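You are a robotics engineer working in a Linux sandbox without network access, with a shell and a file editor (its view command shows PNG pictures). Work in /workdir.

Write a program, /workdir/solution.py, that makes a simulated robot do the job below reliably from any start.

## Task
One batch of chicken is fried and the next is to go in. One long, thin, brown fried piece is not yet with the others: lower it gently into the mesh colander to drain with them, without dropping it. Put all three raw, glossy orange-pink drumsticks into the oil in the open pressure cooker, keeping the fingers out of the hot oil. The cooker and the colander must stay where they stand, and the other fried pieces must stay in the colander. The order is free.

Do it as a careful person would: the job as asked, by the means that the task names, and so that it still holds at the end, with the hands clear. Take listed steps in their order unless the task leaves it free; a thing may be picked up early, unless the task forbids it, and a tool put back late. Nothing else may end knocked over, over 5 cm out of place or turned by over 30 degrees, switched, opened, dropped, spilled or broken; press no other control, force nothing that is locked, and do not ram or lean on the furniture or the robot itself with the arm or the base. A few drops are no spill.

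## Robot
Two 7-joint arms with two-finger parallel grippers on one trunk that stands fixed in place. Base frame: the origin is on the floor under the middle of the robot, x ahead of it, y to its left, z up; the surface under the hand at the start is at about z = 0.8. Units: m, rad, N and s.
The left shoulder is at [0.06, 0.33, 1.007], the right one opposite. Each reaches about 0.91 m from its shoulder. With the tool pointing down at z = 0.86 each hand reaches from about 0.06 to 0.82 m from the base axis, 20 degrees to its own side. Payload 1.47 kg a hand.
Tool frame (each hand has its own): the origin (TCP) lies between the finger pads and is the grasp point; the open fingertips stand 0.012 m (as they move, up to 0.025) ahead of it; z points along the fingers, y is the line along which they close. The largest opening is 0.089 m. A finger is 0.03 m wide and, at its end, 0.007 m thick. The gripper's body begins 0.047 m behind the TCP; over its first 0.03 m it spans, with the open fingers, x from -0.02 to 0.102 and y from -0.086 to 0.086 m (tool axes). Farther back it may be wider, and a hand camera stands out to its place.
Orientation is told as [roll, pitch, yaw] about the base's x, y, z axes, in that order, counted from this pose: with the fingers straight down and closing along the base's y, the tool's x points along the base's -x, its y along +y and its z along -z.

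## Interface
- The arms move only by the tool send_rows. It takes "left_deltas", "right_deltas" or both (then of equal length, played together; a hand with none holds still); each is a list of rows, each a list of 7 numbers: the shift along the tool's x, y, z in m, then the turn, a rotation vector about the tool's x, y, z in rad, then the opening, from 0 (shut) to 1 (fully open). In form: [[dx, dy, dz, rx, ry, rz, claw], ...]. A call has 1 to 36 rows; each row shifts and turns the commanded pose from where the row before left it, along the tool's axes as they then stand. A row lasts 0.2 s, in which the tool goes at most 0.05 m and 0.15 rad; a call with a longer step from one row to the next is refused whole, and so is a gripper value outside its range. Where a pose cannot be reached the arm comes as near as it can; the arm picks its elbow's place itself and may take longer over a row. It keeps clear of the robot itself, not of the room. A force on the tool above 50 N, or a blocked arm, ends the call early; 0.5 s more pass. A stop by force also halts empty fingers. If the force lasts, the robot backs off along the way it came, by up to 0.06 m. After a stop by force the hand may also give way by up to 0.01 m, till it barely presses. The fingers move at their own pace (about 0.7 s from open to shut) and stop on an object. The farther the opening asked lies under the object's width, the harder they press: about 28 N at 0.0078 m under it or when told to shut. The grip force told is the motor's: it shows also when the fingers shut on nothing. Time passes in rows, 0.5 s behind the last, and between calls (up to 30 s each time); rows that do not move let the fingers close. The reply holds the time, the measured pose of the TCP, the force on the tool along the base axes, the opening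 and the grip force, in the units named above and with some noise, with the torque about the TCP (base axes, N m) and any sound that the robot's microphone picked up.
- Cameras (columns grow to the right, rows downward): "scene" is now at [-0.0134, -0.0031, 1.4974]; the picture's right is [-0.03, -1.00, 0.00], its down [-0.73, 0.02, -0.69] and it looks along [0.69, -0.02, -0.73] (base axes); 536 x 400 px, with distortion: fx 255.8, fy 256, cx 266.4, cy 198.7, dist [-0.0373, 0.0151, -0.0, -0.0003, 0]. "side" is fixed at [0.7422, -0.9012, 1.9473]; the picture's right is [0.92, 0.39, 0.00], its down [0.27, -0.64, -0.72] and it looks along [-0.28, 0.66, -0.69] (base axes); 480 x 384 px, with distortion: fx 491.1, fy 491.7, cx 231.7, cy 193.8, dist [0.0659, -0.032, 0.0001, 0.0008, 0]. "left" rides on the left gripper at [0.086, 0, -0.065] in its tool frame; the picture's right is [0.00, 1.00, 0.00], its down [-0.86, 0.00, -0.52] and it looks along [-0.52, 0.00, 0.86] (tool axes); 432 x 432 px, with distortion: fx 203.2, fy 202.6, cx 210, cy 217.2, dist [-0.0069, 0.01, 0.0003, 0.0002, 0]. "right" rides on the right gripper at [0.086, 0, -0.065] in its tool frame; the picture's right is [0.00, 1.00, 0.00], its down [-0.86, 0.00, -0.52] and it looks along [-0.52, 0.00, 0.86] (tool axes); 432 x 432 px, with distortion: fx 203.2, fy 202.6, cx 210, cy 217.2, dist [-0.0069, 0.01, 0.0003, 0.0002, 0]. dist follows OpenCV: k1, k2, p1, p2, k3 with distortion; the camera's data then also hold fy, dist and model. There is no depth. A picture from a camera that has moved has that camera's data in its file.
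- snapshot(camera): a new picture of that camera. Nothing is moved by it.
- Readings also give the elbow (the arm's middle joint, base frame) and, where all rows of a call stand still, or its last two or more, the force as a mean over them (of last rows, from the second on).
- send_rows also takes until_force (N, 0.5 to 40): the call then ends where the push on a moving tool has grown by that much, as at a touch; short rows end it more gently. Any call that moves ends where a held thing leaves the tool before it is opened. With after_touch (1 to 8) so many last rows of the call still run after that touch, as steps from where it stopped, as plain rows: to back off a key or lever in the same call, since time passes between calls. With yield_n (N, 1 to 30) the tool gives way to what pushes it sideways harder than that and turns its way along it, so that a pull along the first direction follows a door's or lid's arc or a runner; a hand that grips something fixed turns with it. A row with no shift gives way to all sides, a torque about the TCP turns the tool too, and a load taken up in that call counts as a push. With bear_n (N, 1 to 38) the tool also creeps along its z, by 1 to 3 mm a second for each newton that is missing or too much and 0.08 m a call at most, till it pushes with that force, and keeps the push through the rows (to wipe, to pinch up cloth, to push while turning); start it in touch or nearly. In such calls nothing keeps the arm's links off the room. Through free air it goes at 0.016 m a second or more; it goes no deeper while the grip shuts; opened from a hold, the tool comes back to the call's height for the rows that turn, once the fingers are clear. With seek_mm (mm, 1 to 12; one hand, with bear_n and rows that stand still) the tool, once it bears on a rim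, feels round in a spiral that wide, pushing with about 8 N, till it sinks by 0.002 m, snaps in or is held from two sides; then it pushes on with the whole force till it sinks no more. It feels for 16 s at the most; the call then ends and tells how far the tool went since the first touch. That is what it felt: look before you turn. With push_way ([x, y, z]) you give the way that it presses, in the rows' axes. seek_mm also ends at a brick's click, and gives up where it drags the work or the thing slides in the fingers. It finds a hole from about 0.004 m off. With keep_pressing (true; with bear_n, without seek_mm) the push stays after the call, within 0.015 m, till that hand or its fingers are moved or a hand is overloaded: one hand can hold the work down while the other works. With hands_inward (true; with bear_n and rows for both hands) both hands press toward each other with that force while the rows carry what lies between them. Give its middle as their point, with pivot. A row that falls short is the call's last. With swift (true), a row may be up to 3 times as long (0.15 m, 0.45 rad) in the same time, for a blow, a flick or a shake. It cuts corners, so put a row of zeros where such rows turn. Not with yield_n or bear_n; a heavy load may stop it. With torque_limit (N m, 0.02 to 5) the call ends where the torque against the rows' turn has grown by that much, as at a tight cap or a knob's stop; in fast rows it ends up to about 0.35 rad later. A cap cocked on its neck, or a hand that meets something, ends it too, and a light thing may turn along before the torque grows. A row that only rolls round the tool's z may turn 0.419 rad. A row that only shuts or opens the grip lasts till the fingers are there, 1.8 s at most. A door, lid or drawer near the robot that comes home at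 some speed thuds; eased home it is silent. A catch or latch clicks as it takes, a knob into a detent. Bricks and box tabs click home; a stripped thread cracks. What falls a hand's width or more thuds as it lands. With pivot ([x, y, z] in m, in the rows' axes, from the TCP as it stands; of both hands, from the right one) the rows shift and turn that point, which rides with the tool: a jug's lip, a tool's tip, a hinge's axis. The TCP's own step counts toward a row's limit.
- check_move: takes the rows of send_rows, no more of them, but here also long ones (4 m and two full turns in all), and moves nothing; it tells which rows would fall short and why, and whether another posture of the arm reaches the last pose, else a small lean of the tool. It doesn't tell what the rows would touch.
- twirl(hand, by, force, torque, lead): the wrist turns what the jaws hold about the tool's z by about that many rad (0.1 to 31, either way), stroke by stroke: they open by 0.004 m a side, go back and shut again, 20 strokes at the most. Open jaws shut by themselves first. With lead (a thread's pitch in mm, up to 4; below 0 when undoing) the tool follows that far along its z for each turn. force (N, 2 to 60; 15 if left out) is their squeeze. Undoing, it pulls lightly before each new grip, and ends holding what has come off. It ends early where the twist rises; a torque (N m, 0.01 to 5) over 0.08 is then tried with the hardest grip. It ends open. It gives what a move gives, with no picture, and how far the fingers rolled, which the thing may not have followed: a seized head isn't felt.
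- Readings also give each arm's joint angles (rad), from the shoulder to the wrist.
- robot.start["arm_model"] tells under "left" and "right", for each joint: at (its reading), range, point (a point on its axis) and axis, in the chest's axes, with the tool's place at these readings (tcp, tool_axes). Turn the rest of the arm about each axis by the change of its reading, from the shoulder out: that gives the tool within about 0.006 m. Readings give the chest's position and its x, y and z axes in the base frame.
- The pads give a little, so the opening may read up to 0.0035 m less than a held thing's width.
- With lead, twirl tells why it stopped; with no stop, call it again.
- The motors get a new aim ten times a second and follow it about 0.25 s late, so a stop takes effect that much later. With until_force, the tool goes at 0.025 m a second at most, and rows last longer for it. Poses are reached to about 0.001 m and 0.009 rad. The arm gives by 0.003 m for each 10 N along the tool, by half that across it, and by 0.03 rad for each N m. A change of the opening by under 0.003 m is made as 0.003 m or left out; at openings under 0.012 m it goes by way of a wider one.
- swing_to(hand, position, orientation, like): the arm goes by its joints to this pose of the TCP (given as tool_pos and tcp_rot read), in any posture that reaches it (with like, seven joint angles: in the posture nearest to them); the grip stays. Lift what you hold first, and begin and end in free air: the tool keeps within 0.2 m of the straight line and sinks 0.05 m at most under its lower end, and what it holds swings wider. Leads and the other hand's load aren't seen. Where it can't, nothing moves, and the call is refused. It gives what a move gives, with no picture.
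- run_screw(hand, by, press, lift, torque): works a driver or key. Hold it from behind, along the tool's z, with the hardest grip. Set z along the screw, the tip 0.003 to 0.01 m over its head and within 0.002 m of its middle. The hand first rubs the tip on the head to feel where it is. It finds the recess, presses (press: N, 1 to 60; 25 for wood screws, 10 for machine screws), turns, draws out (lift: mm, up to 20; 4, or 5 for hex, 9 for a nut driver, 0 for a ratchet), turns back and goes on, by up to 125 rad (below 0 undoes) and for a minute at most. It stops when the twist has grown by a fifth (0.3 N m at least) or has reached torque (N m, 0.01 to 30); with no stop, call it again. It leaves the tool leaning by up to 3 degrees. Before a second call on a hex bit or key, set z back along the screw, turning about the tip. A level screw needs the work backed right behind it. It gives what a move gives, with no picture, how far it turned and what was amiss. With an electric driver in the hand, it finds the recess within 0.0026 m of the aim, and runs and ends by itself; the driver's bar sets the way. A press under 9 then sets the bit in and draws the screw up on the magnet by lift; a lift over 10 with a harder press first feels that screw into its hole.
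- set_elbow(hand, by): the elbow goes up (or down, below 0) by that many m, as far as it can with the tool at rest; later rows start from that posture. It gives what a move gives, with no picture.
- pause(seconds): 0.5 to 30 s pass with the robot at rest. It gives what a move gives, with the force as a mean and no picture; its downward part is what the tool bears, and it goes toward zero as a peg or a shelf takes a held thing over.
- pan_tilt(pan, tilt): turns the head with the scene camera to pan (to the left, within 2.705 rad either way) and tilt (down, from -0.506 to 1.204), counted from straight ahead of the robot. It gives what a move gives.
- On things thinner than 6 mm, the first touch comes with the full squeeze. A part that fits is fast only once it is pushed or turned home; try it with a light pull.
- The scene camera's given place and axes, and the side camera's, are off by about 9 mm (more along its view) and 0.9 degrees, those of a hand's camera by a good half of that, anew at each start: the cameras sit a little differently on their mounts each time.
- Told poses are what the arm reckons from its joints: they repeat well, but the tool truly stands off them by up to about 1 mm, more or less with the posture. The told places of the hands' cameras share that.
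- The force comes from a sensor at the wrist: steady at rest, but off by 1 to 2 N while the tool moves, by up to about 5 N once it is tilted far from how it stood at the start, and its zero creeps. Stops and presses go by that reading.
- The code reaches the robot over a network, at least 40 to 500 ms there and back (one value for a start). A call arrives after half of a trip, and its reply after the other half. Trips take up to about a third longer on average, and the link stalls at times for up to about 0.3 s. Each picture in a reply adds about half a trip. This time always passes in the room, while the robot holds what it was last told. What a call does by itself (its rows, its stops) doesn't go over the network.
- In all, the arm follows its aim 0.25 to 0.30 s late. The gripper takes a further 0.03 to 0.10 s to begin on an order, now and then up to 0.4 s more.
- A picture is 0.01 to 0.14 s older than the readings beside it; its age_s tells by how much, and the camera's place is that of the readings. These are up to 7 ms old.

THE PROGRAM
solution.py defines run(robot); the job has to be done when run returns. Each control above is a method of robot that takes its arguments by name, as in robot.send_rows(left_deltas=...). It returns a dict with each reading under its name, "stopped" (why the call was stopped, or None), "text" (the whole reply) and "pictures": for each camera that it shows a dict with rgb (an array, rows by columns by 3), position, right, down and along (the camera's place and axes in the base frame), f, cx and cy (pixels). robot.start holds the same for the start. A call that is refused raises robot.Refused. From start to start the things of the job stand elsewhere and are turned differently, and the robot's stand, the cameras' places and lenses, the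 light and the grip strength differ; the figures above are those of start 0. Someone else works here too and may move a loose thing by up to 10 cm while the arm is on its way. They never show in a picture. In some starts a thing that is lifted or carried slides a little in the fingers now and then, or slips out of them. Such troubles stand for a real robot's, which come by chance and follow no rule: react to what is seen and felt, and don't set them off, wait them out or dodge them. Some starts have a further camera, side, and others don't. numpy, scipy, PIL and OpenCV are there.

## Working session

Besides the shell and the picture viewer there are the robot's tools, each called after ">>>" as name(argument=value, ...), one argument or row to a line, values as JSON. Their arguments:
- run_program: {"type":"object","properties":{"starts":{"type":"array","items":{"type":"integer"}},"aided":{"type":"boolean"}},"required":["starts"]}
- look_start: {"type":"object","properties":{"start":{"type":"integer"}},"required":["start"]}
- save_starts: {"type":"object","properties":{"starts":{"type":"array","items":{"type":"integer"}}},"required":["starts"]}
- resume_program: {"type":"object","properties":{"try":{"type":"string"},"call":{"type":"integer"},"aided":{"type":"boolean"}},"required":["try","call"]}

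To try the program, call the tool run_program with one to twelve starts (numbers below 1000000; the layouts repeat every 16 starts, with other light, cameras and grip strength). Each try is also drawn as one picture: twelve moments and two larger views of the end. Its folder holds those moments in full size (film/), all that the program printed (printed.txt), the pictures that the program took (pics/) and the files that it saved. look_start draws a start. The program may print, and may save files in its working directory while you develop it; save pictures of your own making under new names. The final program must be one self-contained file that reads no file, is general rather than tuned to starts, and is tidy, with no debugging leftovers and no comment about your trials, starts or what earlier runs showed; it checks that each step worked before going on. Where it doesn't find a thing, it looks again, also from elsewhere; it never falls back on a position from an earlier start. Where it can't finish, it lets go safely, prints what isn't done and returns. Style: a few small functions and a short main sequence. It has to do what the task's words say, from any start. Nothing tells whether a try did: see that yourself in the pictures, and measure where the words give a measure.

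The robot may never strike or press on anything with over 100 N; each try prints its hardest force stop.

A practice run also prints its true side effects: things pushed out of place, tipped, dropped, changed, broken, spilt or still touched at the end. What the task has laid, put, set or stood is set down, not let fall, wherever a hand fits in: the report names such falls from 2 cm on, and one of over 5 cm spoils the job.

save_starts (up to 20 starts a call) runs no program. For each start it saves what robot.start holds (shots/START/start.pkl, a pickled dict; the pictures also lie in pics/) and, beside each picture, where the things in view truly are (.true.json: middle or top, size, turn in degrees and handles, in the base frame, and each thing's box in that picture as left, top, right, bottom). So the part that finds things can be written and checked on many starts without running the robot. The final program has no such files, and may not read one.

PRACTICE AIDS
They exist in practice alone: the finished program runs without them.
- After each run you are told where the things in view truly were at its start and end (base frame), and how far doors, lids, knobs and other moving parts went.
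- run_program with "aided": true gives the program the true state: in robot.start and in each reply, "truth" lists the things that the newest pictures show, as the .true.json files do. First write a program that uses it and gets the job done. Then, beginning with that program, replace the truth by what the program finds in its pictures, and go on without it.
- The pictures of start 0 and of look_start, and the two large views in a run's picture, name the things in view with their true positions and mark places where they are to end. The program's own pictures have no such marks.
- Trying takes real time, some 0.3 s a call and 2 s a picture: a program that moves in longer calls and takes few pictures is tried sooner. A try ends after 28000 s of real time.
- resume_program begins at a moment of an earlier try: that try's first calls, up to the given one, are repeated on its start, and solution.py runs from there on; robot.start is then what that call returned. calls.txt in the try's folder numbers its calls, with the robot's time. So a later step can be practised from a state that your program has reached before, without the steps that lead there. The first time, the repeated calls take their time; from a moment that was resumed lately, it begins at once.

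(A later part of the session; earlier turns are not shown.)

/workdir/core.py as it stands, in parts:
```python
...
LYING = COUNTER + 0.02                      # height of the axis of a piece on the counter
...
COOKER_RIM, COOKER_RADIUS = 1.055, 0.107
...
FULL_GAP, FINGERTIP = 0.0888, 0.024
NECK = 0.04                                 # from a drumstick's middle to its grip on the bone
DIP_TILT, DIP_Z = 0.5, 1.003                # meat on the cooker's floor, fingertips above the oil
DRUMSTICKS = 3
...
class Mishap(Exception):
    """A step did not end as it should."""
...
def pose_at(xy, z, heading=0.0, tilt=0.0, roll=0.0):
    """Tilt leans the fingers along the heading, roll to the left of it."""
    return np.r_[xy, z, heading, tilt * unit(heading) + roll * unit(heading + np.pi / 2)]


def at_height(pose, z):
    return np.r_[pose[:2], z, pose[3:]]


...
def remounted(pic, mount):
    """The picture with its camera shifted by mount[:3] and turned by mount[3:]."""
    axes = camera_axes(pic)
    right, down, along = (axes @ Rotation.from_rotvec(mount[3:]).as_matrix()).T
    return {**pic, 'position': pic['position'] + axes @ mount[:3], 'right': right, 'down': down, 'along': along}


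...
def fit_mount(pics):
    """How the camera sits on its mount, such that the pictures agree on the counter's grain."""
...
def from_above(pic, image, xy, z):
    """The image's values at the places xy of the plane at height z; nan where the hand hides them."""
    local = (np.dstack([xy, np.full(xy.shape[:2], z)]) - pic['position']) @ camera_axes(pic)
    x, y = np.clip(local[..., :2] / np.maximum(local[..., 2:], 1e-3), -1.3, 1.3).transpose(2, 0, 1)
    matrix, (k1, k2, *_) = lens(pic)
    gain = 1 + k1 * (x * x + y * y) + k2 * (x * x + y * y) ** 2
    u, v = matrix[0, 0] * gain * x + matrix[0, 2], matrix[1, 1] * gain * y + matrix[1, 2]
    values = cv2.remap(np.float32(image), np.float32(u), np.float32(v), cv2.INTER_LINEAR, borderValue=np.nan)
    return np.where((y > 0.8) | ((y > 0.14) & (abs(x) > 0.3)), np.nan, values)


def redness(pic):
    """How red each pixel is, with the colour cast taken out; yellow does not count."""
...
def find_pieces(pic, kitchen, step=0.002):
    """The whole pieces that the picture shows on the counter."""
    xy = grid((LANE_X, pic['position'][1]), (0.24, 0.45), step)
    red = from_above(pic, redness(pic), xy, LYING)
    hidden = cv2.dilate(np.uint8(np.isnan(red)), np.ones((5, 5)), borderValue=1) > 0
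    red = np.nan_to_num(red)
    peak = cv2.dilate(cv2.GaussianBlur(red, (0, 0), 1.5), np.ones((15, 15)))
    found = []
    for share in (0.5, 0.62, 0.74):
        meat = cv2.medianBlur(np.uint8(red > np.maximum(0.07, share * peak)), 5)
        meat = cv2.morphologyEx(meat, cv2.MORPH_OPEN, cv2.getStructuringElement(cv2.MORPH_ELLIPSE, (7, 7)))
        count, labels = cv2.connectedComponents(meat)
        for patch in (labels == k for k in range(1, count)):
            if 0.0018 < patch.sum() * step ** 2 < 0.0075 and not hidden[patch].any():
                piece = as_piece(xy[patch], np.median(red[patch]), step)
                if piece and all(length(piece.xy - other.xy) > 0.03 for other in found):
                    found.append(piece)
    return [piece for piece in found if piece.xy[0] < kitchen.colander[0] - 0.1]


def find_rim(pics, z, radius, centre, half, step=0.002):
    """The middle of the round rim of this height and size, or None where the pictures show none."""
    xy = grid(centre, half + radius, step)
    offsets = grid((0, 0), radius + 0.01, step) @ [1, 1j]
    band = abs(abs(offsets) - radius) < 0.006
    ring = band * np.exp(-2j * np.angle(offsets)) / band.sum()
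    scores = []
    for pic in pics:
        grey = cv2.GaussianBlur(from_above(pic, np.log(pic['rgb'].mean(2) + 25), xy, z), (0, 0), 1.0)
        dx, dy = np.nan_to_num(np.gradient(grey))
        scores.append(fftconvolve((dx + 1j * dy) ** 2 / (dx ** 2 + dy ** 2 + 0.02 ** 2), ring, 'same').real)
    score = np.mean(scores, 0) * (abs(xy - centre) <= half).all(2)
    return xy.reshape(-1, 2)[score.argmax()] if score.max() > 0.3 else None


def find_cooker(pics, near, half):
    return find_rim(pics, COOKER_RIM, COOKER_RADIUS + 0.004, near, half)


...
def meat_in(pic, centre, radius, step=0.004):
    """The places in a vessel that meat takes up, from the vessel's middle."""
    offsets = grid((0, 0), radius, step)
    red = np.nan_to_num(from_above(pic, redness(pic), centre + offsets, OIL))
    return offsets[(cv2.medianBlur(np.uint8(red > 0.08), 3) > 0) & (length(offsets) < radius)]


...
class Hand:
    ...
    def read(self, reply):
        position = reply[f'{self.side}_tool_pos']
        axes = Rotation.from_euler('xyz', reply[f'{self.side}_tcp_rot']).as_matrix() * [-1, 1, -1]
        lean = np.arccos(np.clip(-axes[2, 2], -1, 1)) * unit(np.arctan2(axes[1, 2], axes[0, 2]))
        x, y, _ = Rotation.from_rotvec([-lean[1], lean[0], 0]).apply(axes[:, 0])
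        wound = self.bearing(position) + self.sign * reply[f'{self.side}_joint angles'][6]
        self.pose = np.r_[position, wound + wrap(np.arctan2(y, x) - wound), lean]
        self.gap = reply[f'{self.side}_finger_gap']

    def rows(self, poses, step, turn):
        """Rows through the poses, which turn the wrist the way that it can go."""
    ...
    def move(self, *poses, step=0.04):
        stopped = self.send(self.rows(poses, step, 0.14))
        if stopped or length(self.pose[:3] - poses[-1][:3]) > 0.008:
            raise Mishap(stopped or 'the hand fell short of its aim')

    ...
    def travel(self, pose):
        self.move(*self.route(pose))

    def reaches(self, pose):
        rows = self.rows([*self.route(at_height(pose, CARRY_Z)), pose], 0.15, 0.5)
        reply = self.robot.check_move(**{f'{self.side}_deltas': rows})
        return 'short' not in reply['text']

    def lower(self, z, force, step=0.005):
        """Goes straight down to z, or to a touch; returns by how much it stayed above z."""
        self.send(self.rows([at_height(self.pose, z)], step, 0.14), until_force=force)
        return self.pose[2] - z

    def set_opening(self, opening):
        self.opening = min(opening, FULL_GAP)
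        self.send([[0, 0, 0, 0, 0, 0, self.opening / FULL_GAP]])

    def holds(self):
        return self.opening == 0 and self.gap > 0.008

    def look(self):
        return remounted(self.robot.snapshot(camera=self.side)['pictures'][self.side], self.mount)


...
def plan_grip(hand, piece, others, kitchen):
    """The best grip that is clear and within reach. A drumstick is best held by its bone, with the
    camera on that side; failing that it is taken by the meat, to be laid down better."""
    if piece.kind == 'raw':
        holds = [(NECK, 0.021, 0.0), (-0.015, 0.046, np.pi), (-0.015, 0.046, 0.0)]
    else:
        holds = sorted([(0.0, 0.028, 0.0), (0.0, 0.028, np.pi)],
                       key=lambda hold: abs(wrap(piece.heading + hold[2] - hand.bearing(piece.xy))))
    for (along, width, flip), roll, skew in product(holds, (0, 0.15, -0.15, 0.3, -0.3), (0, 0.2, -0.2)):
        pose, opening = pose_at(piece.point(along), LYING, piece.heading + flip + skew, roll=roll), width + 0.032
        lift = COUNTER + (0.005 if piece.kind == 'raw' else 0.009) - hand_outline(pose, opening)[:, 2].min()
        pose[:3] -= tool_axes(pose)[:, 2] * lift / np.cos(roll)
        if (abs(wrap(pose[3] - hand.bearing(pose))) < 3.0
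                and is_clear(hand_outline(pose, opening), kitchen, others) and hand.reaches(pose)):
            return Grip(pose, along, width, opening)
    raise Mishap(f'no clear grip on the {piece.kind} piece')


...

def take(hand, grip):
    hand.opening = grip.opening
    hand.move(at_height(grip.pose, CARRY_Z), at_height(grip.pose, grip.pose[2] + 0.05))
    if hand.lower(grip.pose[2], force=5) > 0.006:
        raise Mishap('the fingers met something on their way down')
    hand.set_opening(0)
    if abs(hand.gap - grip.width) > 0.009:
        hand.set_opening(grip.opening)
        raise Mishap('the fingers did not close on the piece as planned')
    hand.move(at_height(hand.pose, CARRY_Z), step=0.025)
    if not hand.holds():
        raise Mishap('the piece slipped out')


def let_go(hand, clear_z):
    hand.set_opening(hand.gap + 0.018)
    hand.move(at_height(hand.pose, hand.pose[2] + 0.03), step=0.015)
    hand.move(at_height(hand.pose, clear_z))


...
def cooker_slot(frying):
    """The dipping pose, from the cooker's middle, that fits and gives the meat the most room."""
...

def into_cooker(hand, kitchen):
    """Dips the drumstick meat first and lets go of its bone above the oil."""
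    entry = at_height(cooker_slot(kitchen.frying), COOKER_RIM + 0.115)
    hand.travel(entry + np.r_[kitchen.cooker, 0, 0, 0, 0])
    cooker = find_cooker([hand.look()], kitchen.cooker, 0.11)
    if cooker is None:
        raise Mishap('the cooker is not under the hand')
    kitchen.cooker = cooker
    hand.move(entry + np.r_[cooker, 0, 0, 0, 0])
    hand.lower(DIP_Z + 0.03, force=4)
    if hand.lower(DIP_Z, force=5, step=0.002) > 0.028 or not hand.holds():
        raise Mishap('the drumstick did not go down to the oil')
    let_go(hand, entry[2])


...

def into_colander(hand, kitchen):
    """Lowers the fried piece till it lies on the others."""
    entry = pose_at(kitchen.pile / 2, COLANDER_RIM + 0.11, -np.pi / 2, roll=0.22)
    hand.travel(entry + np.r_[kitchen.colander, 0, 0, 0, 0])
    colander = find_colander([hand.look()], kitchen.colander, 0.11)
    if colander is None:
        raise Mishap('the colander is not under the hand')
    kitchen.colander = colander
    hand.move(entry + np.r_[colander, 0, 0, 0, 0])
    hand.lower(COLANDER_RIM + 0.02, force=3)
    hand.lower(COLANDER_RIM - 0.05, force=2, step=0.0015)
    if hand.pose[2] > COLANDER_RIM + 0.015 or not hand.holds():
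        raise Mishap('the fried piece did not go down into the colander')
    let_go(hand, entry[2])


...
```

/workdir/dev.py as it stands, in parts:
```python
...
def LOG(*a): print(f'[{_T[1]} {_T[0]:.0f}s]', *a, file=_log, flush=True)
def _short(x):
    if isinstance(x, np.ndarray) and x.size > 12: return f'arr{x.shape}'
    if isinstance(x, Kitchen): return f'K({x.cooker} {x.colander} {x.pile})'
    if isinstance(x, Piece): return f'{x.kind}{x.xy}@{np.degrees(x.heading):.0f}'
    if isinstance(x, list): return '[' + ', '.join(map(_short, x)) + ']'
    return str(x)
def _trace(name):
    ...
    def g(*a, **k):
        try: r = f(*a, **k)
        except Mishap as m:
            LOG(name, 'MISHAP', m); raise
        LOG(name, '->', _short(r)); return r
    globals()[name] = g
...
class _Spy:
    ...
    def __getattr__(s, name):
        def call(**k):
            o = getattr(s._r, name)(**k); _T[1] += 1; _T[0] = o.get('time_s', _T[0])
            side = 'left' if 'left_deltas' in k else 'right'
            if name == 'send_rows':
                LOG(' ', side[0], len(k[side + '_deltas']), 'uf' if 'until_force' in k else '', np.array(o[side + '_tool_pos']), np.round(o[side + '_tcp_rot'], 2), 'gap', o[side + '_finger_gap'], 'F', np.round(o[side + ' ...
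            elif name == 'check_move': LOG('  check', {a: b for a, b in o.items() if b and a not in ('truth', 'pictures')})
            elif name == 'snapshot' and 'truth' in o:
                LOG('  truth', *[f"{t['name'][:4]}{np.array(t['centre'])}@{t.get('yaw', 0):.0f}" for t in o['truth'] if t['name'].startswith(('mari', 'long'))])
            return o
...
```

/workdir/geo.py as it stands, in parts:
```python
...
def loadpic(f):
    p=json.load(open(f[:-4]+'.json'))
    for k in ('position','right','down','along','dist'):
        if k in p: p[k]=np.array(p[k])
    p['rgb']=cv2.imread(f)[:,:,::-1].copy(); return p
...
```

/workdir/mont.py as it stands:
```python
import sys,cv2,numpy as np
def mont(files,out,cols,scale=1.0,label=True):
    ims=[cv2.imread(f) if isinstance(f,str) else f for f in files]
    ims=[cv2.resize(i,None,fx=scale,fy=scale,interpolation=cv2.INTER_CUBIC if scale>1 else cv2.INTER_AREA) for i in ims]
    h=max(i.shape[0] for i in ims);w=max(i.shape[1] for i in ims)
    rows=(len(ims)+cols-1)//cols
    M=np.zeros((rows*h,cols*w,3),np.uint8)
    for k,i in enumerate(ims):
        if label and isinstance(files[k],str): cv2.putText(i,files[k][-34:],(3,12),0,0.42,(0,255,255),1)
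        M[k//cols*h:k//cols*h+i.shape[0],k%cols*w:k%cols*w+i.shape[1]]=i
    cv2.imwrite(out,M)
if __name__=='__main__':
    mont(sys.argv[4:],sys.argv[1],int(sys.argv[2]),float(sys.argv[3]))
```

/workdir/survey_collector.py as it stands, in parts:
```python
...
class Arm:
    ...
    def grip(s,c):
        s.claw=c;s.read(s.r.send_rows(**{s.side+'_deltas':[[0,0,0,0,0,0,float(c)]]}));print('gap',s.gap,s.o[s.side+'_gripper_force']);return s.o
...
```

View /workdir/runs/006_start4/film.png

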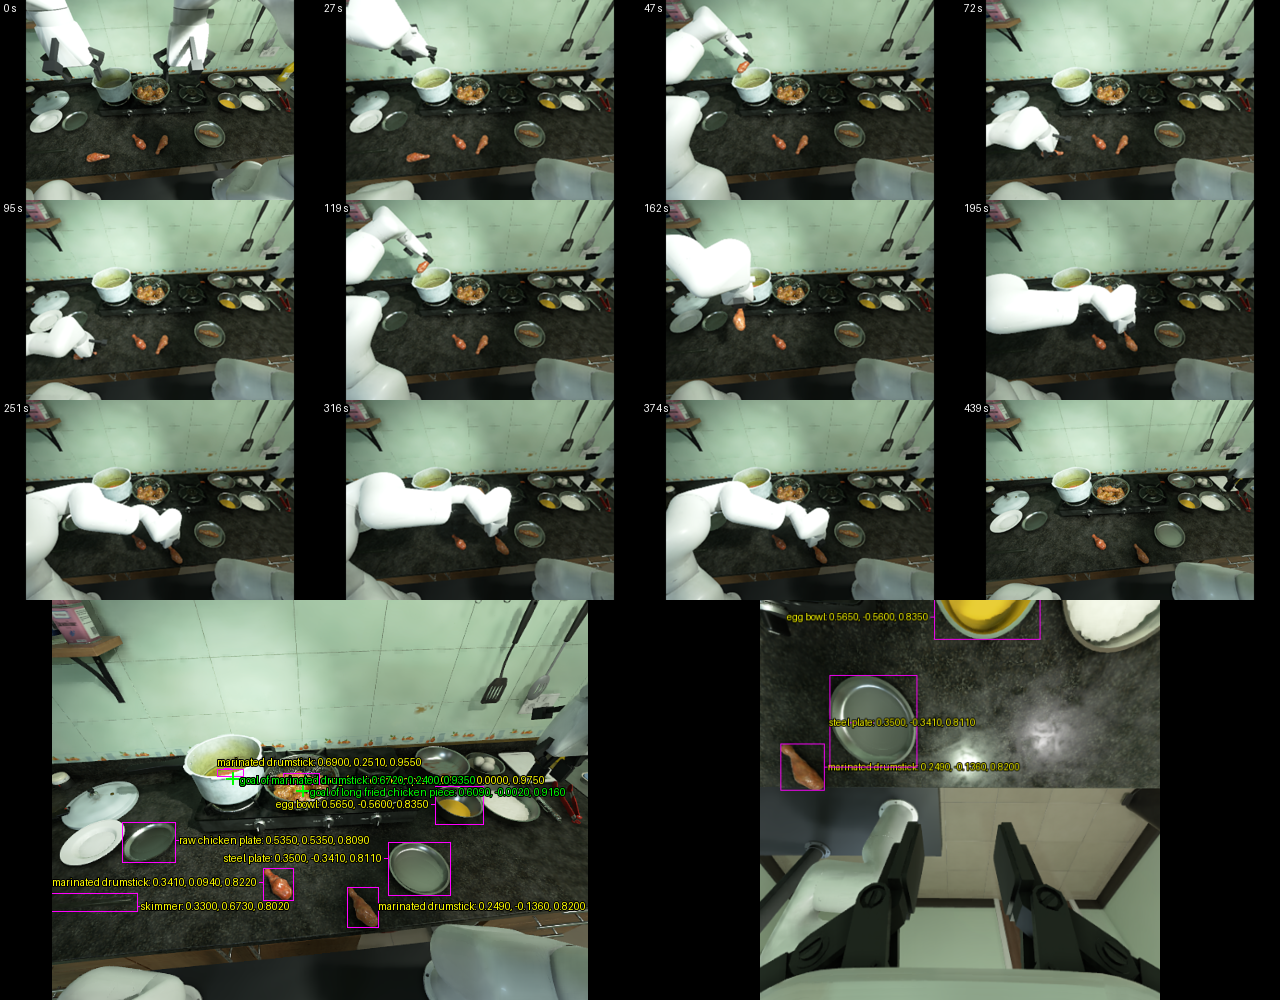

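```bash
cd /workdir; grep -n -A12 "find_rim -> \[" runs/006_start4/log.txt | sed -n '/16[0-9]s\|15[0-9]s\|17[0-9]s/p' | cut -c1-200 | head -14; ls runs/006_start4/pics/*.png | tr '\n' ' ' | sed 's#runs/006_start4/pics/##g'; python3 mont.py v/a.png 3 1 runs/006_start4/pics/029_left.png runs/006_start4/pics/206_right.png runs/006_start4/pics/213_right.png
cat > solution.py <<'E'
import numpy as np
E
cat core.py > solution.py; cat >> solution.py <<'E'

def run(robot):
    right=Hand(robot,'right')
    right.travel(pose_at((0.36,-0.2),1.2))
    t=[t for t in robot.snapshot(camera='right')['truth'] if t['name'].startswith('long')][0]
    p=pose_at(t['centre'][:2],0.833,1.165)
    right.opening=0.05;right.travel(at_height(p,0.94));right.move(p)
    for o in (0.04,0.037,0.0339,0.0308,0.0277):
        r=robot.send_rows(right_deltas=[[0,0,0,0,0,0,o/FULL_GAP]]);r2=robot.pause(seconds=1)
        print(o,r['right_finger_gap'],r['right_gripper_force'],r2['right_finger_gap'],r2['right_gripper_force'],r2['right_force'])
    print(r['text'])
    right.opening=o;right.read(r2);right.move(at_height(p,0.9));r=robot.pause(seconds=5);print(r['right_finger_gap'],r['right_gripper_force'],r['right_force'])
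    right.lower(0.833,3);let_go(right,0.94)
    for q in ((0.95,0.2),(0.12,-0.3)):
        print(robot.check_move(right_deltas=right.rows([pose_at(q,0.9,1.165)],0.3,0.5)))
E
```

```text
000_left.png 000_right.png 000_scene.png 000_side.png 002_right.png 005_right.png 007_right.png 011_left.png 014_left.png 016_left.png 019_left.png 021_left.png 023_left.png 027_left.png 036_left.png 047_left.png 050_left.png 060_left.png 071_left.png 074_left.png 083_left.png 093_left.png 095_left.png 099_left.png 108_left.png 118_left.png 121_left.png 129_left.png 139_left.png 142_left.png 150_left.png 159_left.png 162_left.png 170_left.png 179_left.png 183_left.png 190_left.png 199_left.png 202_left.png 210_left.png 219_left.png 222_left.png 230_left.png 240_right.png 243_right.png 251_right.png [ WARN:0@0.007] global loadsave.cpp:275 findDecoder imread_('runs/006_start4/pics/029_left.png'): can't open/read file: check file path/integrity
[ WARN:0@0.007] global loadsave.cpp:275 findDecoder imread_('runs/006_start4/pics/206_right.png'): can't open/read file: check file path/integrity
[ WARN:0@0.007] global loadsave.cpp:275 findDecoder imread_('runs/006_start4/pics/213_right.png'): can't open/read file: check file path/integrity
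Traceback (most recent call last):
  File "/workdir/mont.py", line 13, in <module>
    mont(sys.argv[4:],sys.argv[1],int(sys.argv[2]),float(sys.argv[3]))
    ~~~~^^^^^^^^^^^^^^^^^^^^^^^^^^^^^^^^^^^^^^^^^^^^^^^^^^^^^^^^^^^^^^
  File "/workdir/mont.py", line 4, in mont
    ims=[cv2.resize(i,None,fx=scale,fy=scale,interpolation=cv2.INTER_CUBIC if scale>1 else cv2.INTER_AREA) for i in ims]
         ~~~~~~~~~~^^^^^^^^^^^^^^^^^^^^^^^^^^^^^^^^^^^^^^^^^^^^^^^^^^^^^^^^^^^^^^^^^^^^^^^^^^^^^^^^^^^^^^^
cv2.error: OpenCV(4.12.0) /io/opencv/modules/imgproc/src/resize.cpp:4208: error: (-215:Assertion failed) !ssize.empty() in function 'resize'
```

>>> run_program(
  starts=[4],
  aided=true,
)

```text
start 4: the program ran to its end; ended at 37 s after 22 calls; force stops 0; side effects: none; picture: runs/007_start4/film.png
truly, at the start (base frame, m): long fried chicken piece middle [0.351, -0.336, 0.819], turned -90.0 degrees; colander top [0.609, -0.002, 0.916], turned -90.0 degrees; marinated drumstick middle [0.341, 0.094, 0.822], turned 38.0 degrees; cooker top [0.672, 0.24, 0.935], turned -83.0 degrees; marinated drumstick middle [0.271, 0.309, 0.82], turned -87.0 degrees; marinated drumstick middle [0.307, -0.046, 0.82], turned 147.0 degrees; fried drumstick middle [0.565, -0.012, 0.936], turned -90.0 degrees; pressure cooker middle [0.664, 0.303, 0.993], turned -83.0 degrees
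truly, at the end (base frame, m): long fried chicken piece middle [0.349, -0.336, 0.819], turned -91.0 degrees; colander top [0.609, -0.002, 0.916], turned -90.0 degrees; marinated drumstick middle [0.341, 0.094, 0.822], turned 38.0 degrees; cooker top [0.672, 0.24, 0.935], turned -83.0 degrees; marinated drumstick middle [0.271, 0.309, 0.82], turned -87.0 degrees; marinated drumstick middle [0.307, -0.046, 0.82], turned 147.0 degrees; steel plate middle [0.35, -0.341, 0.811], turned -90.0 degrees; right burner knob middle [0.511, -0.243, 0.858], turned to -0.0 degrees (shut 0.0, open 170.0); pan support middle [0.632, -0.289, 0.912], turned -94.0 degrees; middle burner knob middle [0.517, -0.08, 0.858], turned to -0.0 degrees (shut 0.0, open 170.0); egg bowl middle [0.565, -0.56, 0.835], turned -90.0 degrees; fried thigh middle [0.615, -0.061, 0.938], turned -90.0 degrees; fried drumstick middle [0.565, -0.012, 0.936], turned -90.0 degrees; mesh colander middle [0.609, -0.002, 0.945], turned -90.0 degrees; fried drumstick middle [0.631, -0.003, 0.938], turned -90.0 degrees; pressure cooker middle [0.664, 0.303, 0.993], turned -83.0 degrees
truly, parts that move: right burner knob turns from 0 (shut) to 170 (open) degrees: -0 at the start, -0 to -0 on the way, -0 at the end; middle burner knob turns from 0 (shut) to 170 (open) degrees: -0 at the start, -0 to -0 on the way, -0 at the end
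0 rad; no clear posture reaches the last pose from here)", 'truth': [{'name': 'long fried chicken piece', 'centre': [0.349, -0.336, 0.819], 'size': [0.11, 0.064, 0.03], 'yaw': -91.0, 'tilt': 0, 'foot_top_z': [0.804, 0.834]}, {'name': 'colander', 'top': [0.609, -0.002, 0.916], 'size': [0.118, 0.118], 'yaw': -90.0}, {'name': 'marinated drumstick', 'centre': [0.341, 0.094, 0.822], 'size': [0.124, 0.049, 0.044], 'yaw': 38.0, 'tilt': 0, 'foot_top_z': [0.8, 0.844]}, {'name': 'cooker', 'top': [0.672, 0.24, 0.935], 'size': [0.161, 0.161], 'yaw': -83.0}, {'name': 'marinated drumstick', 'centre': [0.271, 0.309, 0.82], 'size': [0.121, 0.046, 0.039], 'yaw': -87.0, 'tilt': 0, 'foot_top_z': [0.8, 0.839]}, {'name': 'marinated drumstick', 'centre': [0.307, -0.046, 0.82], 'size': [0.124, 0.048, 0.04], 'yaw': 147.0, 'tilt': 0, 'foot_top_z': [0.8, 0.84]}, {'name': 'steel plate', 'centre': [0.35, -0.341, 0.811], 'size': [0.182, 0.173, 0.022], 'yaw': -90.0, 'tilt': 0, 'foot_top_z': [0.8, 0.822]}, {'name': 'right burner knob', 'centre': [0.511, -0.243, 0.858], 'handles': [[0.501, -0.243, 0.858]], 'moves': 'turns', 'axis': [-1.0, 0.03, 0.0], 'pivot': [0.523, -0.243, 0.858], 'now': -0.0, 'shut_open': [0.0, 170.0]}, {'name': 'pan support', 'centre': [0.632, -0.289, 0.912], 'size': [0.208, 0.208, 0.035], 'yaw': -94.0, 'tilt': 0, 'foot_top_z': [0.895, 0.93]}, {'name': 'middle burner knob', 'centre': [0.517, -0.08, 0.858], 'handles': [[0.506, -0.08, 0.858]], 'moves': 'turns', 'axis': [-1.0, 0.03, 0.0], 'pivot': [0.528, -0.08, 0.858], 'now': -0.0, 'shut_open': [0.0, 170.0]}, {'name': 'egg bowl', 'centre': [0.565, -0.56, 0.835], 'size': [0.162, 0.162, 0.071], 'yaw': -90.0, 'tilt': 0, 'foot_top_z': [0.8, 0.871]}, {'name': 'fried thigh', 'centre': [0.615, -0.061, 0.938], 'size': [0.064, 0.107, 0.047],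 'yaw': -90.0, 'tilt': 0, 'foot_top_z': [0.914, 0.962]}, {'name': 'fried drumstick', 'centre': [0.565, -0.012, 0.936], 'size': [0.135, 0.053, 0.042], 'yaw': -90.0, 'tilt': 0, 'foot_top_z': [0.914, 0.957]}, {'name': 'mesh colander', 'centre': [0.609, -0.002, 0.945], 'size': [0.244, 0.244, 0.101], 'yaw': -90.0, 'tilt': 0, 'foot_top_z': [0.895, 0.996]}, {'name': 'fried drumstick', 'centre': [0.631, -0.003, 0.938], 'size': [0.108, 0.08, 0.046], 'yaw': -90.0, 'tilt': 0, 'foot_top_z': [0.914, 0.961]}, {'name': 'pressure cooker', 'centre': [0.664, 0.303, 0.993], 'size': [0.463, 0.251, 0.125], 'yaw': -83.0, 'tilt': 0, 'foot_top_z': [0.93, 1.055], 'handles': [[0.646, 0.453, 1.04]]}], 'pictures': {}}
```

View /workdir/v/a.png

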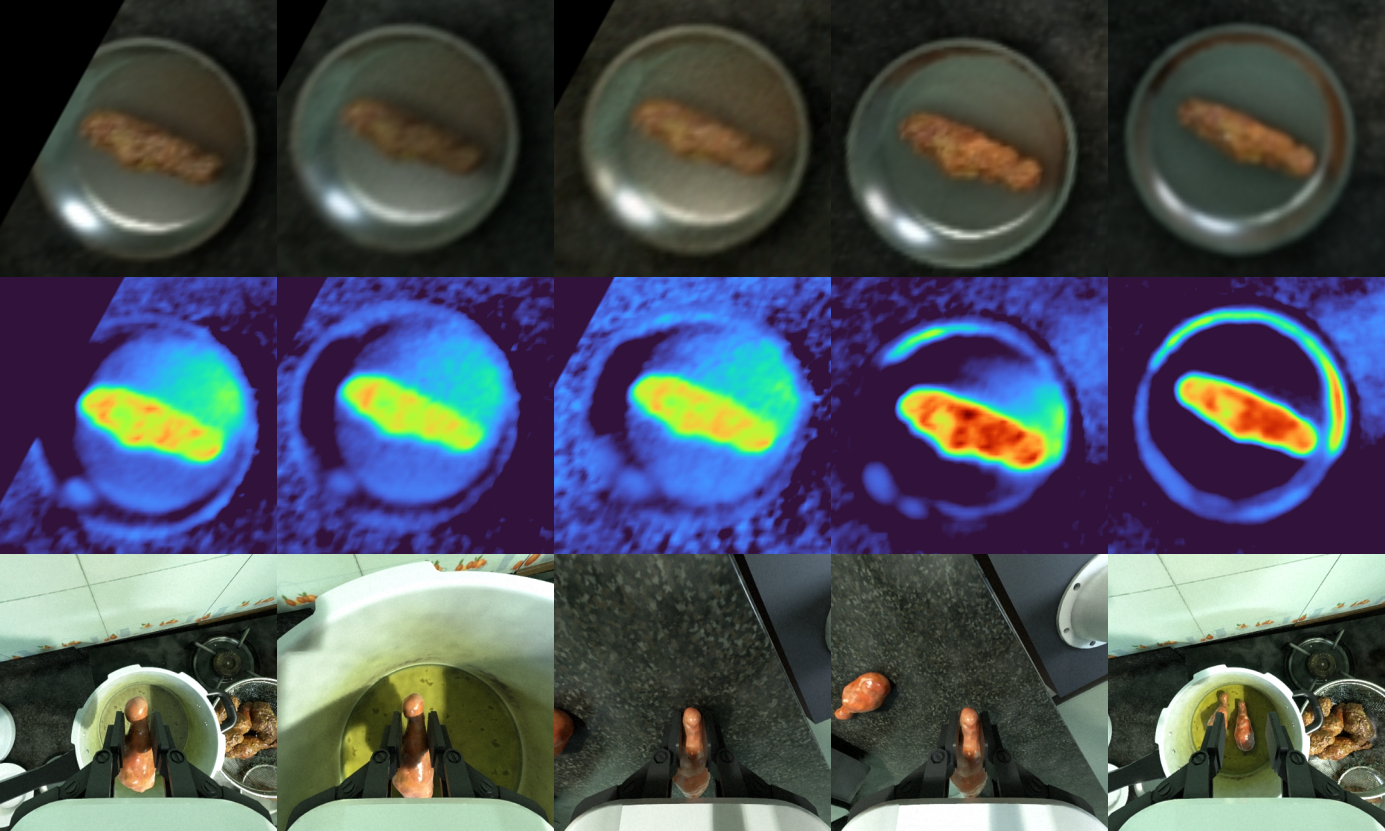

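```bash
cd /workdir; cut -c1-420 runs/007_start4/printed.txt; python3 mont.py v/a.png 3 1 runs/006_start4/pics/036_left.png runs/006_start4/pics/099_left.png runs/006_start4/pics/251_right.png; grep -n -B3 -A9 "into_cooker ->" runs/006_start4/log.txt | cut -c1-180 | head -3;  grep -B9 "into_cooker ->" runs/006_start4/log.txt | cut -c1-180
```

```text
0.04 0.0399 0.1 0.0399 0.0 [0.3, -0.1, 0.0]
0.037 0.0367 0.1 0.0367 0.2 [0.4, -0.1, 0.2]
0.0339 0.0343 1.4 0.0343 0.2 [0.6, -0.1, 0.5]
0.0308 0.0328 6.6 0.0332 6.5 [0.0, 0.1, 0.0]
0.0277 0.0325 13.6 0.0325 14.4 [0.1, 0.0, 0.0]
time_s: 21.5
left_tool_pos: [0.3332, 0.2057, 1.2812]
left_tcp_rot: [0.003, 0.0, 0.0]
left_force: [0.1, 0.2, 0.1]
left_mean force: [0.09, 0.14, -0.01]
left_ft_torque: [-0.03, 0.02, 0.0]
left_finger_gap: 0.0887
left_gripper_force: 0.1
left_joint angles: [1.026, -0.363, -0.372, 1.412, -0.15, 2.066, -2.536]
left_elbow: [0.0461, 0.3902, 1.2979]
right_tool_pos: [0.3514, -0.3351, 0.8337]
right_tcp_rot: [-0.003, 0.005, -1.974]
right_force: [0.2, -0.1, 0.0]
right_mean force: [0.2, 0.01, 0.09]
right_ft_torque: [0.01, 0.05, 0.0]
right_finger_gap: 0.0325
right_gripper_force: 13.6
right_joint angles: [0.29, -0.398, -0.344, 2.838, -0.199, 0.691, -1.042]
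right_elbow: [-0.0001, -0.366, 1.296]
right joints allow a turn about the tool's z of: [5.061, -2.618]
chest position: [-0.0, -0.0, 1.0069]
chest axes: [[1.0, 0.0, 0.0], [0.0, 1.0, 0.0], [0.0, 0.0, 1.0]]
head pan, tilt: [-0.086, 0.787]
0.0325 13.7 [0.2, -0.1, -0.9]
{'stopped': None, 'text': 'right hand would fall short: row 2, 3 (row 2: the arm is stretched; short by 0.071 m and 0.0 rad; no clear posture reaches the last pose from here)', 'right hand would fall short': 'row 2, 3 (row 2: the arm is stretched; short by 0.071 m and 0.0 rad; no clear posture reaches the last pose from here)', 'truth': [{'name': 'long fried chicken piece', 'centre': [0.349, -0.336, 0.819], 'size': [
{'stopped': None, 'text': "right hand would fall short: row 1 (row 1: the arm would meet the robot's body; short by 0.053 m and 0.0 rad; no clear posture reaches the last pose from here)", 'right hand would fall short': "row 1 (row 1: the arm would meet the robot's body; short by 0.053 m and 0.0 rad; no clear posture reaches the last pose from here)", 'truth': [{'name': 'long fried chicken piece', 'centre': [0.349, -
100-[69 131s]   l 1  [0.7   0.236 1.003] [0.   0.5  2.24] gap 0.0393 F [0.  0.2 0.2] j7 -1.223  
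101-[70 133s]   l 3  [0.7   0.237 1.033] [0.   0.5  2.24] gap 0.0393 F [0.2 0.1 0. ] j7 -1.18  
102-[71 134s]   l 4  [0.7   0.237 1.168] [0.   0.5  2.24] gap 0.0393 F [ 0.1 -0.3 -0.3] j7 -1.002  
[64 119s]   l 20  [0.688 0.235 1.171] [-0.    0.5   2.24] gap 0.0213 F [ 0.   0.1 -1. ] j7 -1.005  
[65 119s]   truth long[ 0.351 -0.336  0.819]@-90 mari[0.341 0.094 0.822]@38 mari[0.669 0.261 1.145]@-49 mari[ 0.307 -0.046  0.82 ]@147
[65 119s] find_rim -> [0.686 0.238]
[66 120s]   l 1  [0.701 0.236 1.17 ] [0.   0.5  2.24] gap 0.0213 F [-0.1  0.1 -0.8] j7 -1.005  
[67 127s]   l 28 uf [0.7   0.237 1.032] [0.   0.5  2.24] gap 0.0213 F [ 0.3  0.  -0.9] j7 -1.185  
[68 130s]   l 15 uf [0.7   0.236 1.003] [0.   0.5  2.24] gap 0.0213 F [-0.3  0.2 -0.9] j7 -1.223  
[69 131s]   l 1  [0.7   0.236 1.003] [0.   0.5  2.24] gap 0.0393 F [0.  0.2 0.2] j7 -1.223  
[70 133s]   l 3  [0.7   0.237 1.033] [0.   0.5  2.24] gap 0.0393 F [0.2 0.1 0. ] j7 -1.18  
[71 134s]   l 4  [0.7   0.237 1.168] [0.   0.5  2.24] gap 0.0393 F [ 0.1 -0.3 -0.3] j7 -1.002  
[71 134s] into_cooker -> None
```

View /workdir/v/a.png

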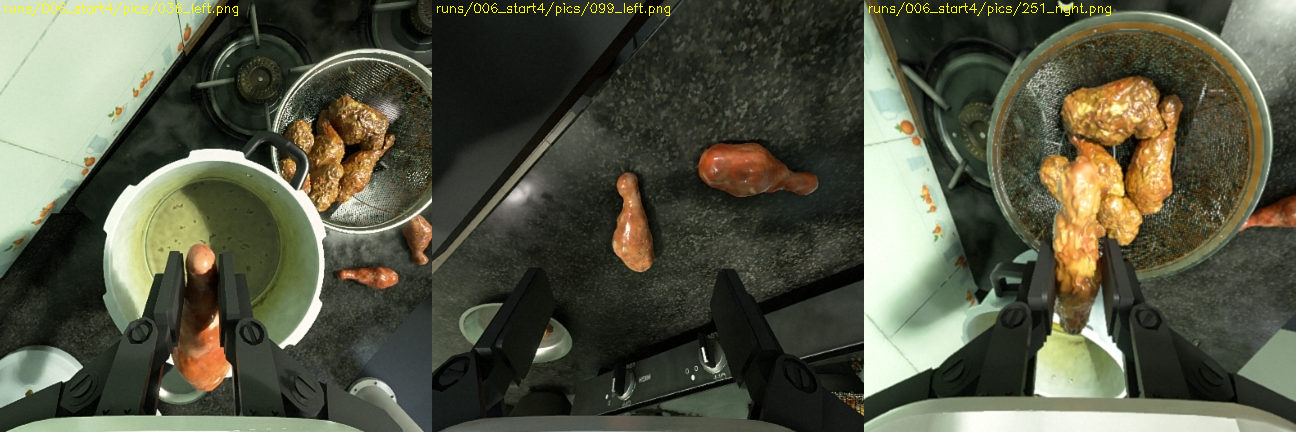

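```bash
cd /workdir; python3 - <<'E'
s=open('core.py').read()
def rep(a,b):
    global s
    assert s.count(a)==1,(s.count(a),a); s=s.replace(a,b)
rep('''; nan where the hand hides them."""''','''; nan outside the picture."""''')
rep('''    values = cv2.remap(np.float32(image), np.float32(u), np.float32(v), cv2.INTER_LINEAR, borderValue=np.nan)
    return np.where((y > 0.8) | ((y > 0.14) & (abs(x) > 0.3)), np.nan, values)
''','''    return cv2.remap(np.float32(image), np.float32(u), np.float32(v), cv2.INTER_LINEAR, borderValue=np.nan)


def open_fingers(pic):
    """The pixels that the open fingers and the gripper's body may hide."""
    y, x = (np.indices(pic['rgb'].shape[:2]) - [[[pic['cy']]], [[pic['cx']]]]) / pic['f']
    return (y > 0.8) | ((y > 0.14) & (abs(x) > 0.3))
''')
rep("red = from_above(pic, redness(pic), xy, LYING)","red = from_above(pic, np.where(open_fingers(pic), np.nan, redness(pic)), xy, LYING)")
rep("DIP_TILT, DIP_Z = 0.5, 1.003 ","DIP_TILT, DIP_Z = 0.55, 1.003")
rep("self.gap = reply[f'{self.side}_finger_gap']","self.gap, self.squeeze = reply[f'{self.side}_finger_gap'], reply[f'{self.side}_gripper_force']")
rep("'short' not in","'fall short' not in")
rep('''    def holds(self):
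        return self.opening == 0 and self.gap > 0.008
''','''    def pinch(self):
        """Closes in the smallest steps, till the fingers press lightly."""
        while self.squeeze < 4.5 and self.opening > 0.016:
            self.set_opening(self.opening - 0.0031)

    def holds(self):
        return self.squeeze > 2 and self.gap > 0.008
''')
rep('''    hand.set_opening(0)
''','''    hand.set_opening(grip.width + 0.012 if gently else 0)
    hand.pinch()
''')
rep("def take(hand, grip):","def take(hand, grip, gently):")
rep("take(hand, grip)\n","take(hand, grip, gently=kind == 'fried')\n")
rep('''step=0.025)
''','''step=0.025)
    hand.pinch()
''')
rep("holds = sorted([(0.0, 0.028, 0.0), (0.0, 0.028, np.pi)]","holds = sorted([(0.0, 0.031, 0.0), (0.0, 0.031, np.pi)]")
rep("    return xy.reshape(-1, 2)[score.argmax()] if","    find_rim.score = score.max()\n    return xy.reshape(-1, 2)[score.argmax()] if")
open('core.py','w').write(s)
d=open('dev.py').read()
d=d.replace("'gap', o[side + '_finger_gap'],","'gap', o[side + '_finger_gap'], o[side + '_gripper_force'],").replace("LOG('  check', {a: b for a, b in o.items() if b and a not in ('truth', 'pictures')})","('fall short' in o['text']) and LOG('  check', o['text'][:150])")
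d=d.replace("LOG(name, '->', _short(r))","LOG(name, '->', _short(r), round(g.score, 2) if hasattr(g, 'score') else '')").replace("_T[1] += 1;","_T[1] += 1 + 0 * (name == 'check_move');")
open('dev.py','w').write(d)
E
python3 - <<'E'
import core,geo,glob,numpy as np
np.set_printoptions(precision=3,suppress=True)
F=sorted(glob.glob('runs/006_start4/pics/*_left.png'));m=core.fit_mount([geo.loadpic(f) for f in F[:4]])
for f in F[4:]:
    p=core.remounted(geo.loadpic(f),m)
    if p['position'][0]>0.5: print(f[-12:],core.find_cooker([p],(0.67,0.24),0.11)-[0.672,0.24],round(core.find_rim.score,2),len(core.meat_in(p,(0.672,0.24),0.102)))
E
cat core.py dev.py > solution.py
```

```text
019_left.png [0.002 0.002] 0.61 0
021_left.png [ 0.002 -0.004] 0.57 0
036_left.png [ 0.    -0.002] 0.42 308
060_left.png [ 0.    -0.002] 0.44 308
083_left.png [ 0.    -0.002] 0.44 301
093_left.png [0.    0.002] 0.63 289
108_left.png [-0.012 -0.01 ] 0.46 640
129_left.png [-0.01 -0.01] 0.49 660
150_left.png [-0.012 -0.01 ] 0.47 640
170_left.png [-0.006 -0.006] 0.49 635
190_left.png [-0.012 -0.01 ] 0.45 641
210_left.png [-0.012 -0.01 ] 0.46 637
230_left.png [-0.012 -0.01 ] 0.44 634
```

```bash
cd /workdir; python3 - <<'E'
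s=open('core.py').read()
def rep(a,b):
    global s
    assert s.count(a)==1,(s.count(a),a); s=s.replace(a,b)
a=s.index('def into_cooker');b=s.index('def into_colander')
s=s[:a]+'''def over_cooker(kitchen):
    """The pose from which the camera looks straight down into the cooker."""
    return pose_at(kitchen.cooker - (0.06, 0), COOKER_RIM + 0.13, tilt=DIP_TILT)


def into_cooker(hand, kitchen):
    """Dips the drumstick meat first and lets go of its bone above the oil."""
    hand.travel(over_cooker(kitchen))
    cooker = find_cooker([hand.look()], kitchen.cooker, 0.11)
    if cooker is None:
        raise Mishap('the cooker is not under the hand')
    kitchen.cooker = cooker
    entry = at_height(cooker_slot(kitchen.frying), COOKER_RIM + 0.11) + np.r_[cooker, 0, 0, 0, 0]
    hand.move(entry)
    if hand.lower(DIP_Z, force=4) > 0.028 or not hand.holds():
        raise Mishap('the drumstick did not go down to the oil')
    let_go(hand, entry[2])


def count_frying(hand, kitchen):
    """Looks into the cooker; tells whether there is more meat in the oil than before."""
    hand.opening = FULL_GAP
    hand.move(over_cooker(kitchen))
    before, kitchen.frying = kitchen.frying, meat_in(hand.look(), kitchen.cooker, COOKER_RADIUS - 0.005)
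    return len(kitchen.frying) > len(before) + 50


'''+s[b:]
open('core.py','w').write(s)
E
cat core.py dev.py > solution.py
```

```text
(no output)
```

>>> run_program(
  starts=[4,0,13],
  aided=true,
)

```text
start 4: the program ran to its end; ended at 186 s after 99 calls; force stops 0; side effects: none; picture: runs/008_start4/film.png
truly, at the start (base frame, m): long fried chicken piece middle [0.351, -0.336, 0.819], turned -90.0 degrees; colander top [0.609, -0.002, 0.916], turned -90.0 degrees; marinated drumstick middle [0.341, 0.094, 0.822], turned 38.0 degrees; cooker top [0.672, 0.24, 0.935], turned -83.0 degrees; marinated drumstick middle [0.271, 0.309, 0.82], turned -87.0 degrees; marinated drumstick middle [0.307, -0.046, 0.82], turned 147.0 degrees; fried drumstick middle [0.565, -0.012, 0.936], turned -90.0 degrees; pressure cooker middle [0.664, 0.303, 0.993], turned -83.0 degrees
truly, at the end (base frame, m): long fried chicken piece middle [0.619, 0.003, 0.976], turned 100.0 degrees; colander top [0.609, -0.002, 0.916], turned -90.0 degrees; marinated drumstick middle [0.662, 0.22, 0.956], turned -22.0 degrees; cooker top [0.672, 0.24, 0.935], turned -83.0 degrees; marinated drumstick middle [0.692, 0.255, 0.955], turned -35.0 degrees; marinated drumstick middle [0.678, 0.189, 0.955], turned 9.0 degrees; steel plate middle [0.35, -0.341, 0.811], turned -90.0 degrees; egg bowl middle [0.565, -0.56, 0.835], turned -90.0 degrees; raw chicken plate middle [0.535, 0.535, 0.809], turned -90.0 degrees; skimmer middle [0.33, 0.673, 0.802], turned -90.0 degrees
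truly, parts that move: right burner knob turns from 0 (shut) to 170 (open) degrees: -0 at the start, -0 to -0 on the way, -0 at the end; middle burner knob turns from 0 (shut) to 170 (open) degrees: -0 at the start, -0 to -0 on the way, -0 at the end; left burner knob turns from 0 (shut) to 170 (open) degrees: -0 at the start, -0 to -0 on the way, -0 at the end
3 of 3 drumsticks in the oil, 1 of 1 fried piece in the colander

start 0: the program ran to its end; ended at 288 s after 148 calls; force stops 0; side effects: none; picture: runs/008_start0/film.png
truly, at the start (base frame, m): long fried chicken piece middle [0.351, -0.329, 0.819], turned -90.0 degrees; colander top [0.609, 0.048, 0.916], turned -90.0 degrees; marinated drumstick middle [0.399, -0.093, 0.822], turned -21.0 degrees; marinated drumstick middle [0.27, 0.252, 0.82], turned 49.0 degrees; marinated drumstick middle [0.4, 0.108, 0.82], turned -56.0 degrees; fried drumstick middle [0.565, 0.038, 0.936], turned -90.0 degrees; fried thigh middle [0.615, -0.011, 0.938], turned -90.0 degrees; middle burner knob middle [0.517, -0.03, 0.858], turned to -0.0 degrees (shut 0.0, open 170.0); mesh colander middle [0.609, 0.048, 0.945], turned -90.0 degrees
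truly, at the end (base frame, m): long fried chicken piece middle [0.622, 0.052, 0.976], turned 106.0 degrees; colander top [0.609, 0.048, 0.916], turned -90.0 degrees; marinated drumstick middle [0.384, -0.063, 0.822], turned 39.0 degrees; marinated drumstick middle [0.695, 0.299, 0.955], turned -50.0 degrees; marinated drumstick middle [0.663, 0.286, 0.979], turned 49.0 degrees; egg bowl middle [0.565, -0.51, 0.835], turned -90.0 degrees; steel plate middle [0.35, -0.334, 0.811], turned -90.0 degrees; raw chicken plate middle [0.535, 0.585, 0.809], turned -90.0 degrees; pressure cooker middle [0.664, 0.353, 0.993], turned -83.0 degrees; skimmer middle [0.33, 0.723, 0.802], turned -90.0 degrees
truly, parts that move: middle burner knob turns from 0 (shut) to 170 (open) degrees: -0 at the start, -0 to -0 on the way, -0 at the end; right burner knob turns from 0 (shut) to 170 (open) degrees: -0 at the start, -0 to -0 on the way, -0 at the end; left burner knob turns from 0 (shut) to 170 (open) degrees: -0 at the start, -0 to -0 on the way, -0 at the end
Starting afresh: the raw piece is not where it was
Starting afresh: the raw piece is not where it was
Starting afresh: the raw piece is not where it was
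Starting afresh: the raw piece is not where it was
Starting afresh: the raw piece is not where it was
Starting afresh: the raw piece is not where it was
2 of 3 drumsticks in the oil, 1 of 1 fried piece in the colander

start 13: the program ran to its end; ended at 224 s after 114 calls; force stops 0; side effects: marinated drumstick was let fall 2 cm into its place; picture: runs/008_start13/film.png
truly, at the start (base frame, m): long fried chicken piece middle [0.351, -0.092, 0.819], turned -90.0 degrees; colander top [0.609, 0.048, 0.916], turned -90.0 degrees; marinated drumstick middle [0.454, 0.391, 0.822], turned 22.0 degrees; cooker top [0.672, 0.29, 0.935], turned -83.0 degrees; marinated drumstick middle [0.269, 0.421, 0.82], turned -28.0 degrees; marinated drumstick middle [0.302, 0.098, 0.82], turned 173.0 degrees; fried drumstick middle [0.565, 0.038, 0.936], turned -90.0 degrees; mesh colander middle [0.609, 0.048, 0.945], turned -90.0 degrees; fried thigh middle [0.615, -0.011, 0.938], turned -90.0 degrees
truly, at the end (base frame, m): long fried chicken piece middle [0.621, 0.048, 0.976], turned 105.0 degrees; colander top [0.609, 0.048, 0.916], turned -90.0 degrees; marinated drumstick middle [0.661, 0.298, 0.975], turned -24.0 degrees; cooker top [0.672, 0.29, 0.935], turned -83.0 degrees; marinated drumstick middle [0.701, 0.306, 0.955], turned -53.0 degrees; marinated drumstick middle [0.671, 0.26, 0.967], turned 23.0 degrees; egg bowl middle [0.565, -0.51, 0.835], turned -90.0 degrees; pressure cooker middle [0.664, 0.353, 0.993], turned -83.0 degrees; raw chicken plate middle [0.535, 0.585, 0.809], turned -90.0 degrees
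truly, parts that move: right burner knob turns from 0 (shut) to 170 (open) degrees: -0 at the start, -0 to -0 on the way, -0 at the end; middle burner knob turns from 0 (shut) to 170 (open) degrees: -0 at the start, -0 to -0 on the way, -0 at the end; left burner knob turns from 0 (shut) to 170 (open) degrees: -0 at the start, -0 to -0 on the way, -0 at the end; left pan cupboard door turns from 0 (shut) to 108 (open) degrees: 0 at the start, 0 to 0 on the way, 0 at the end
3 of 3 drumsticks in the oil, 1 of 1 fried piece in the colander
```

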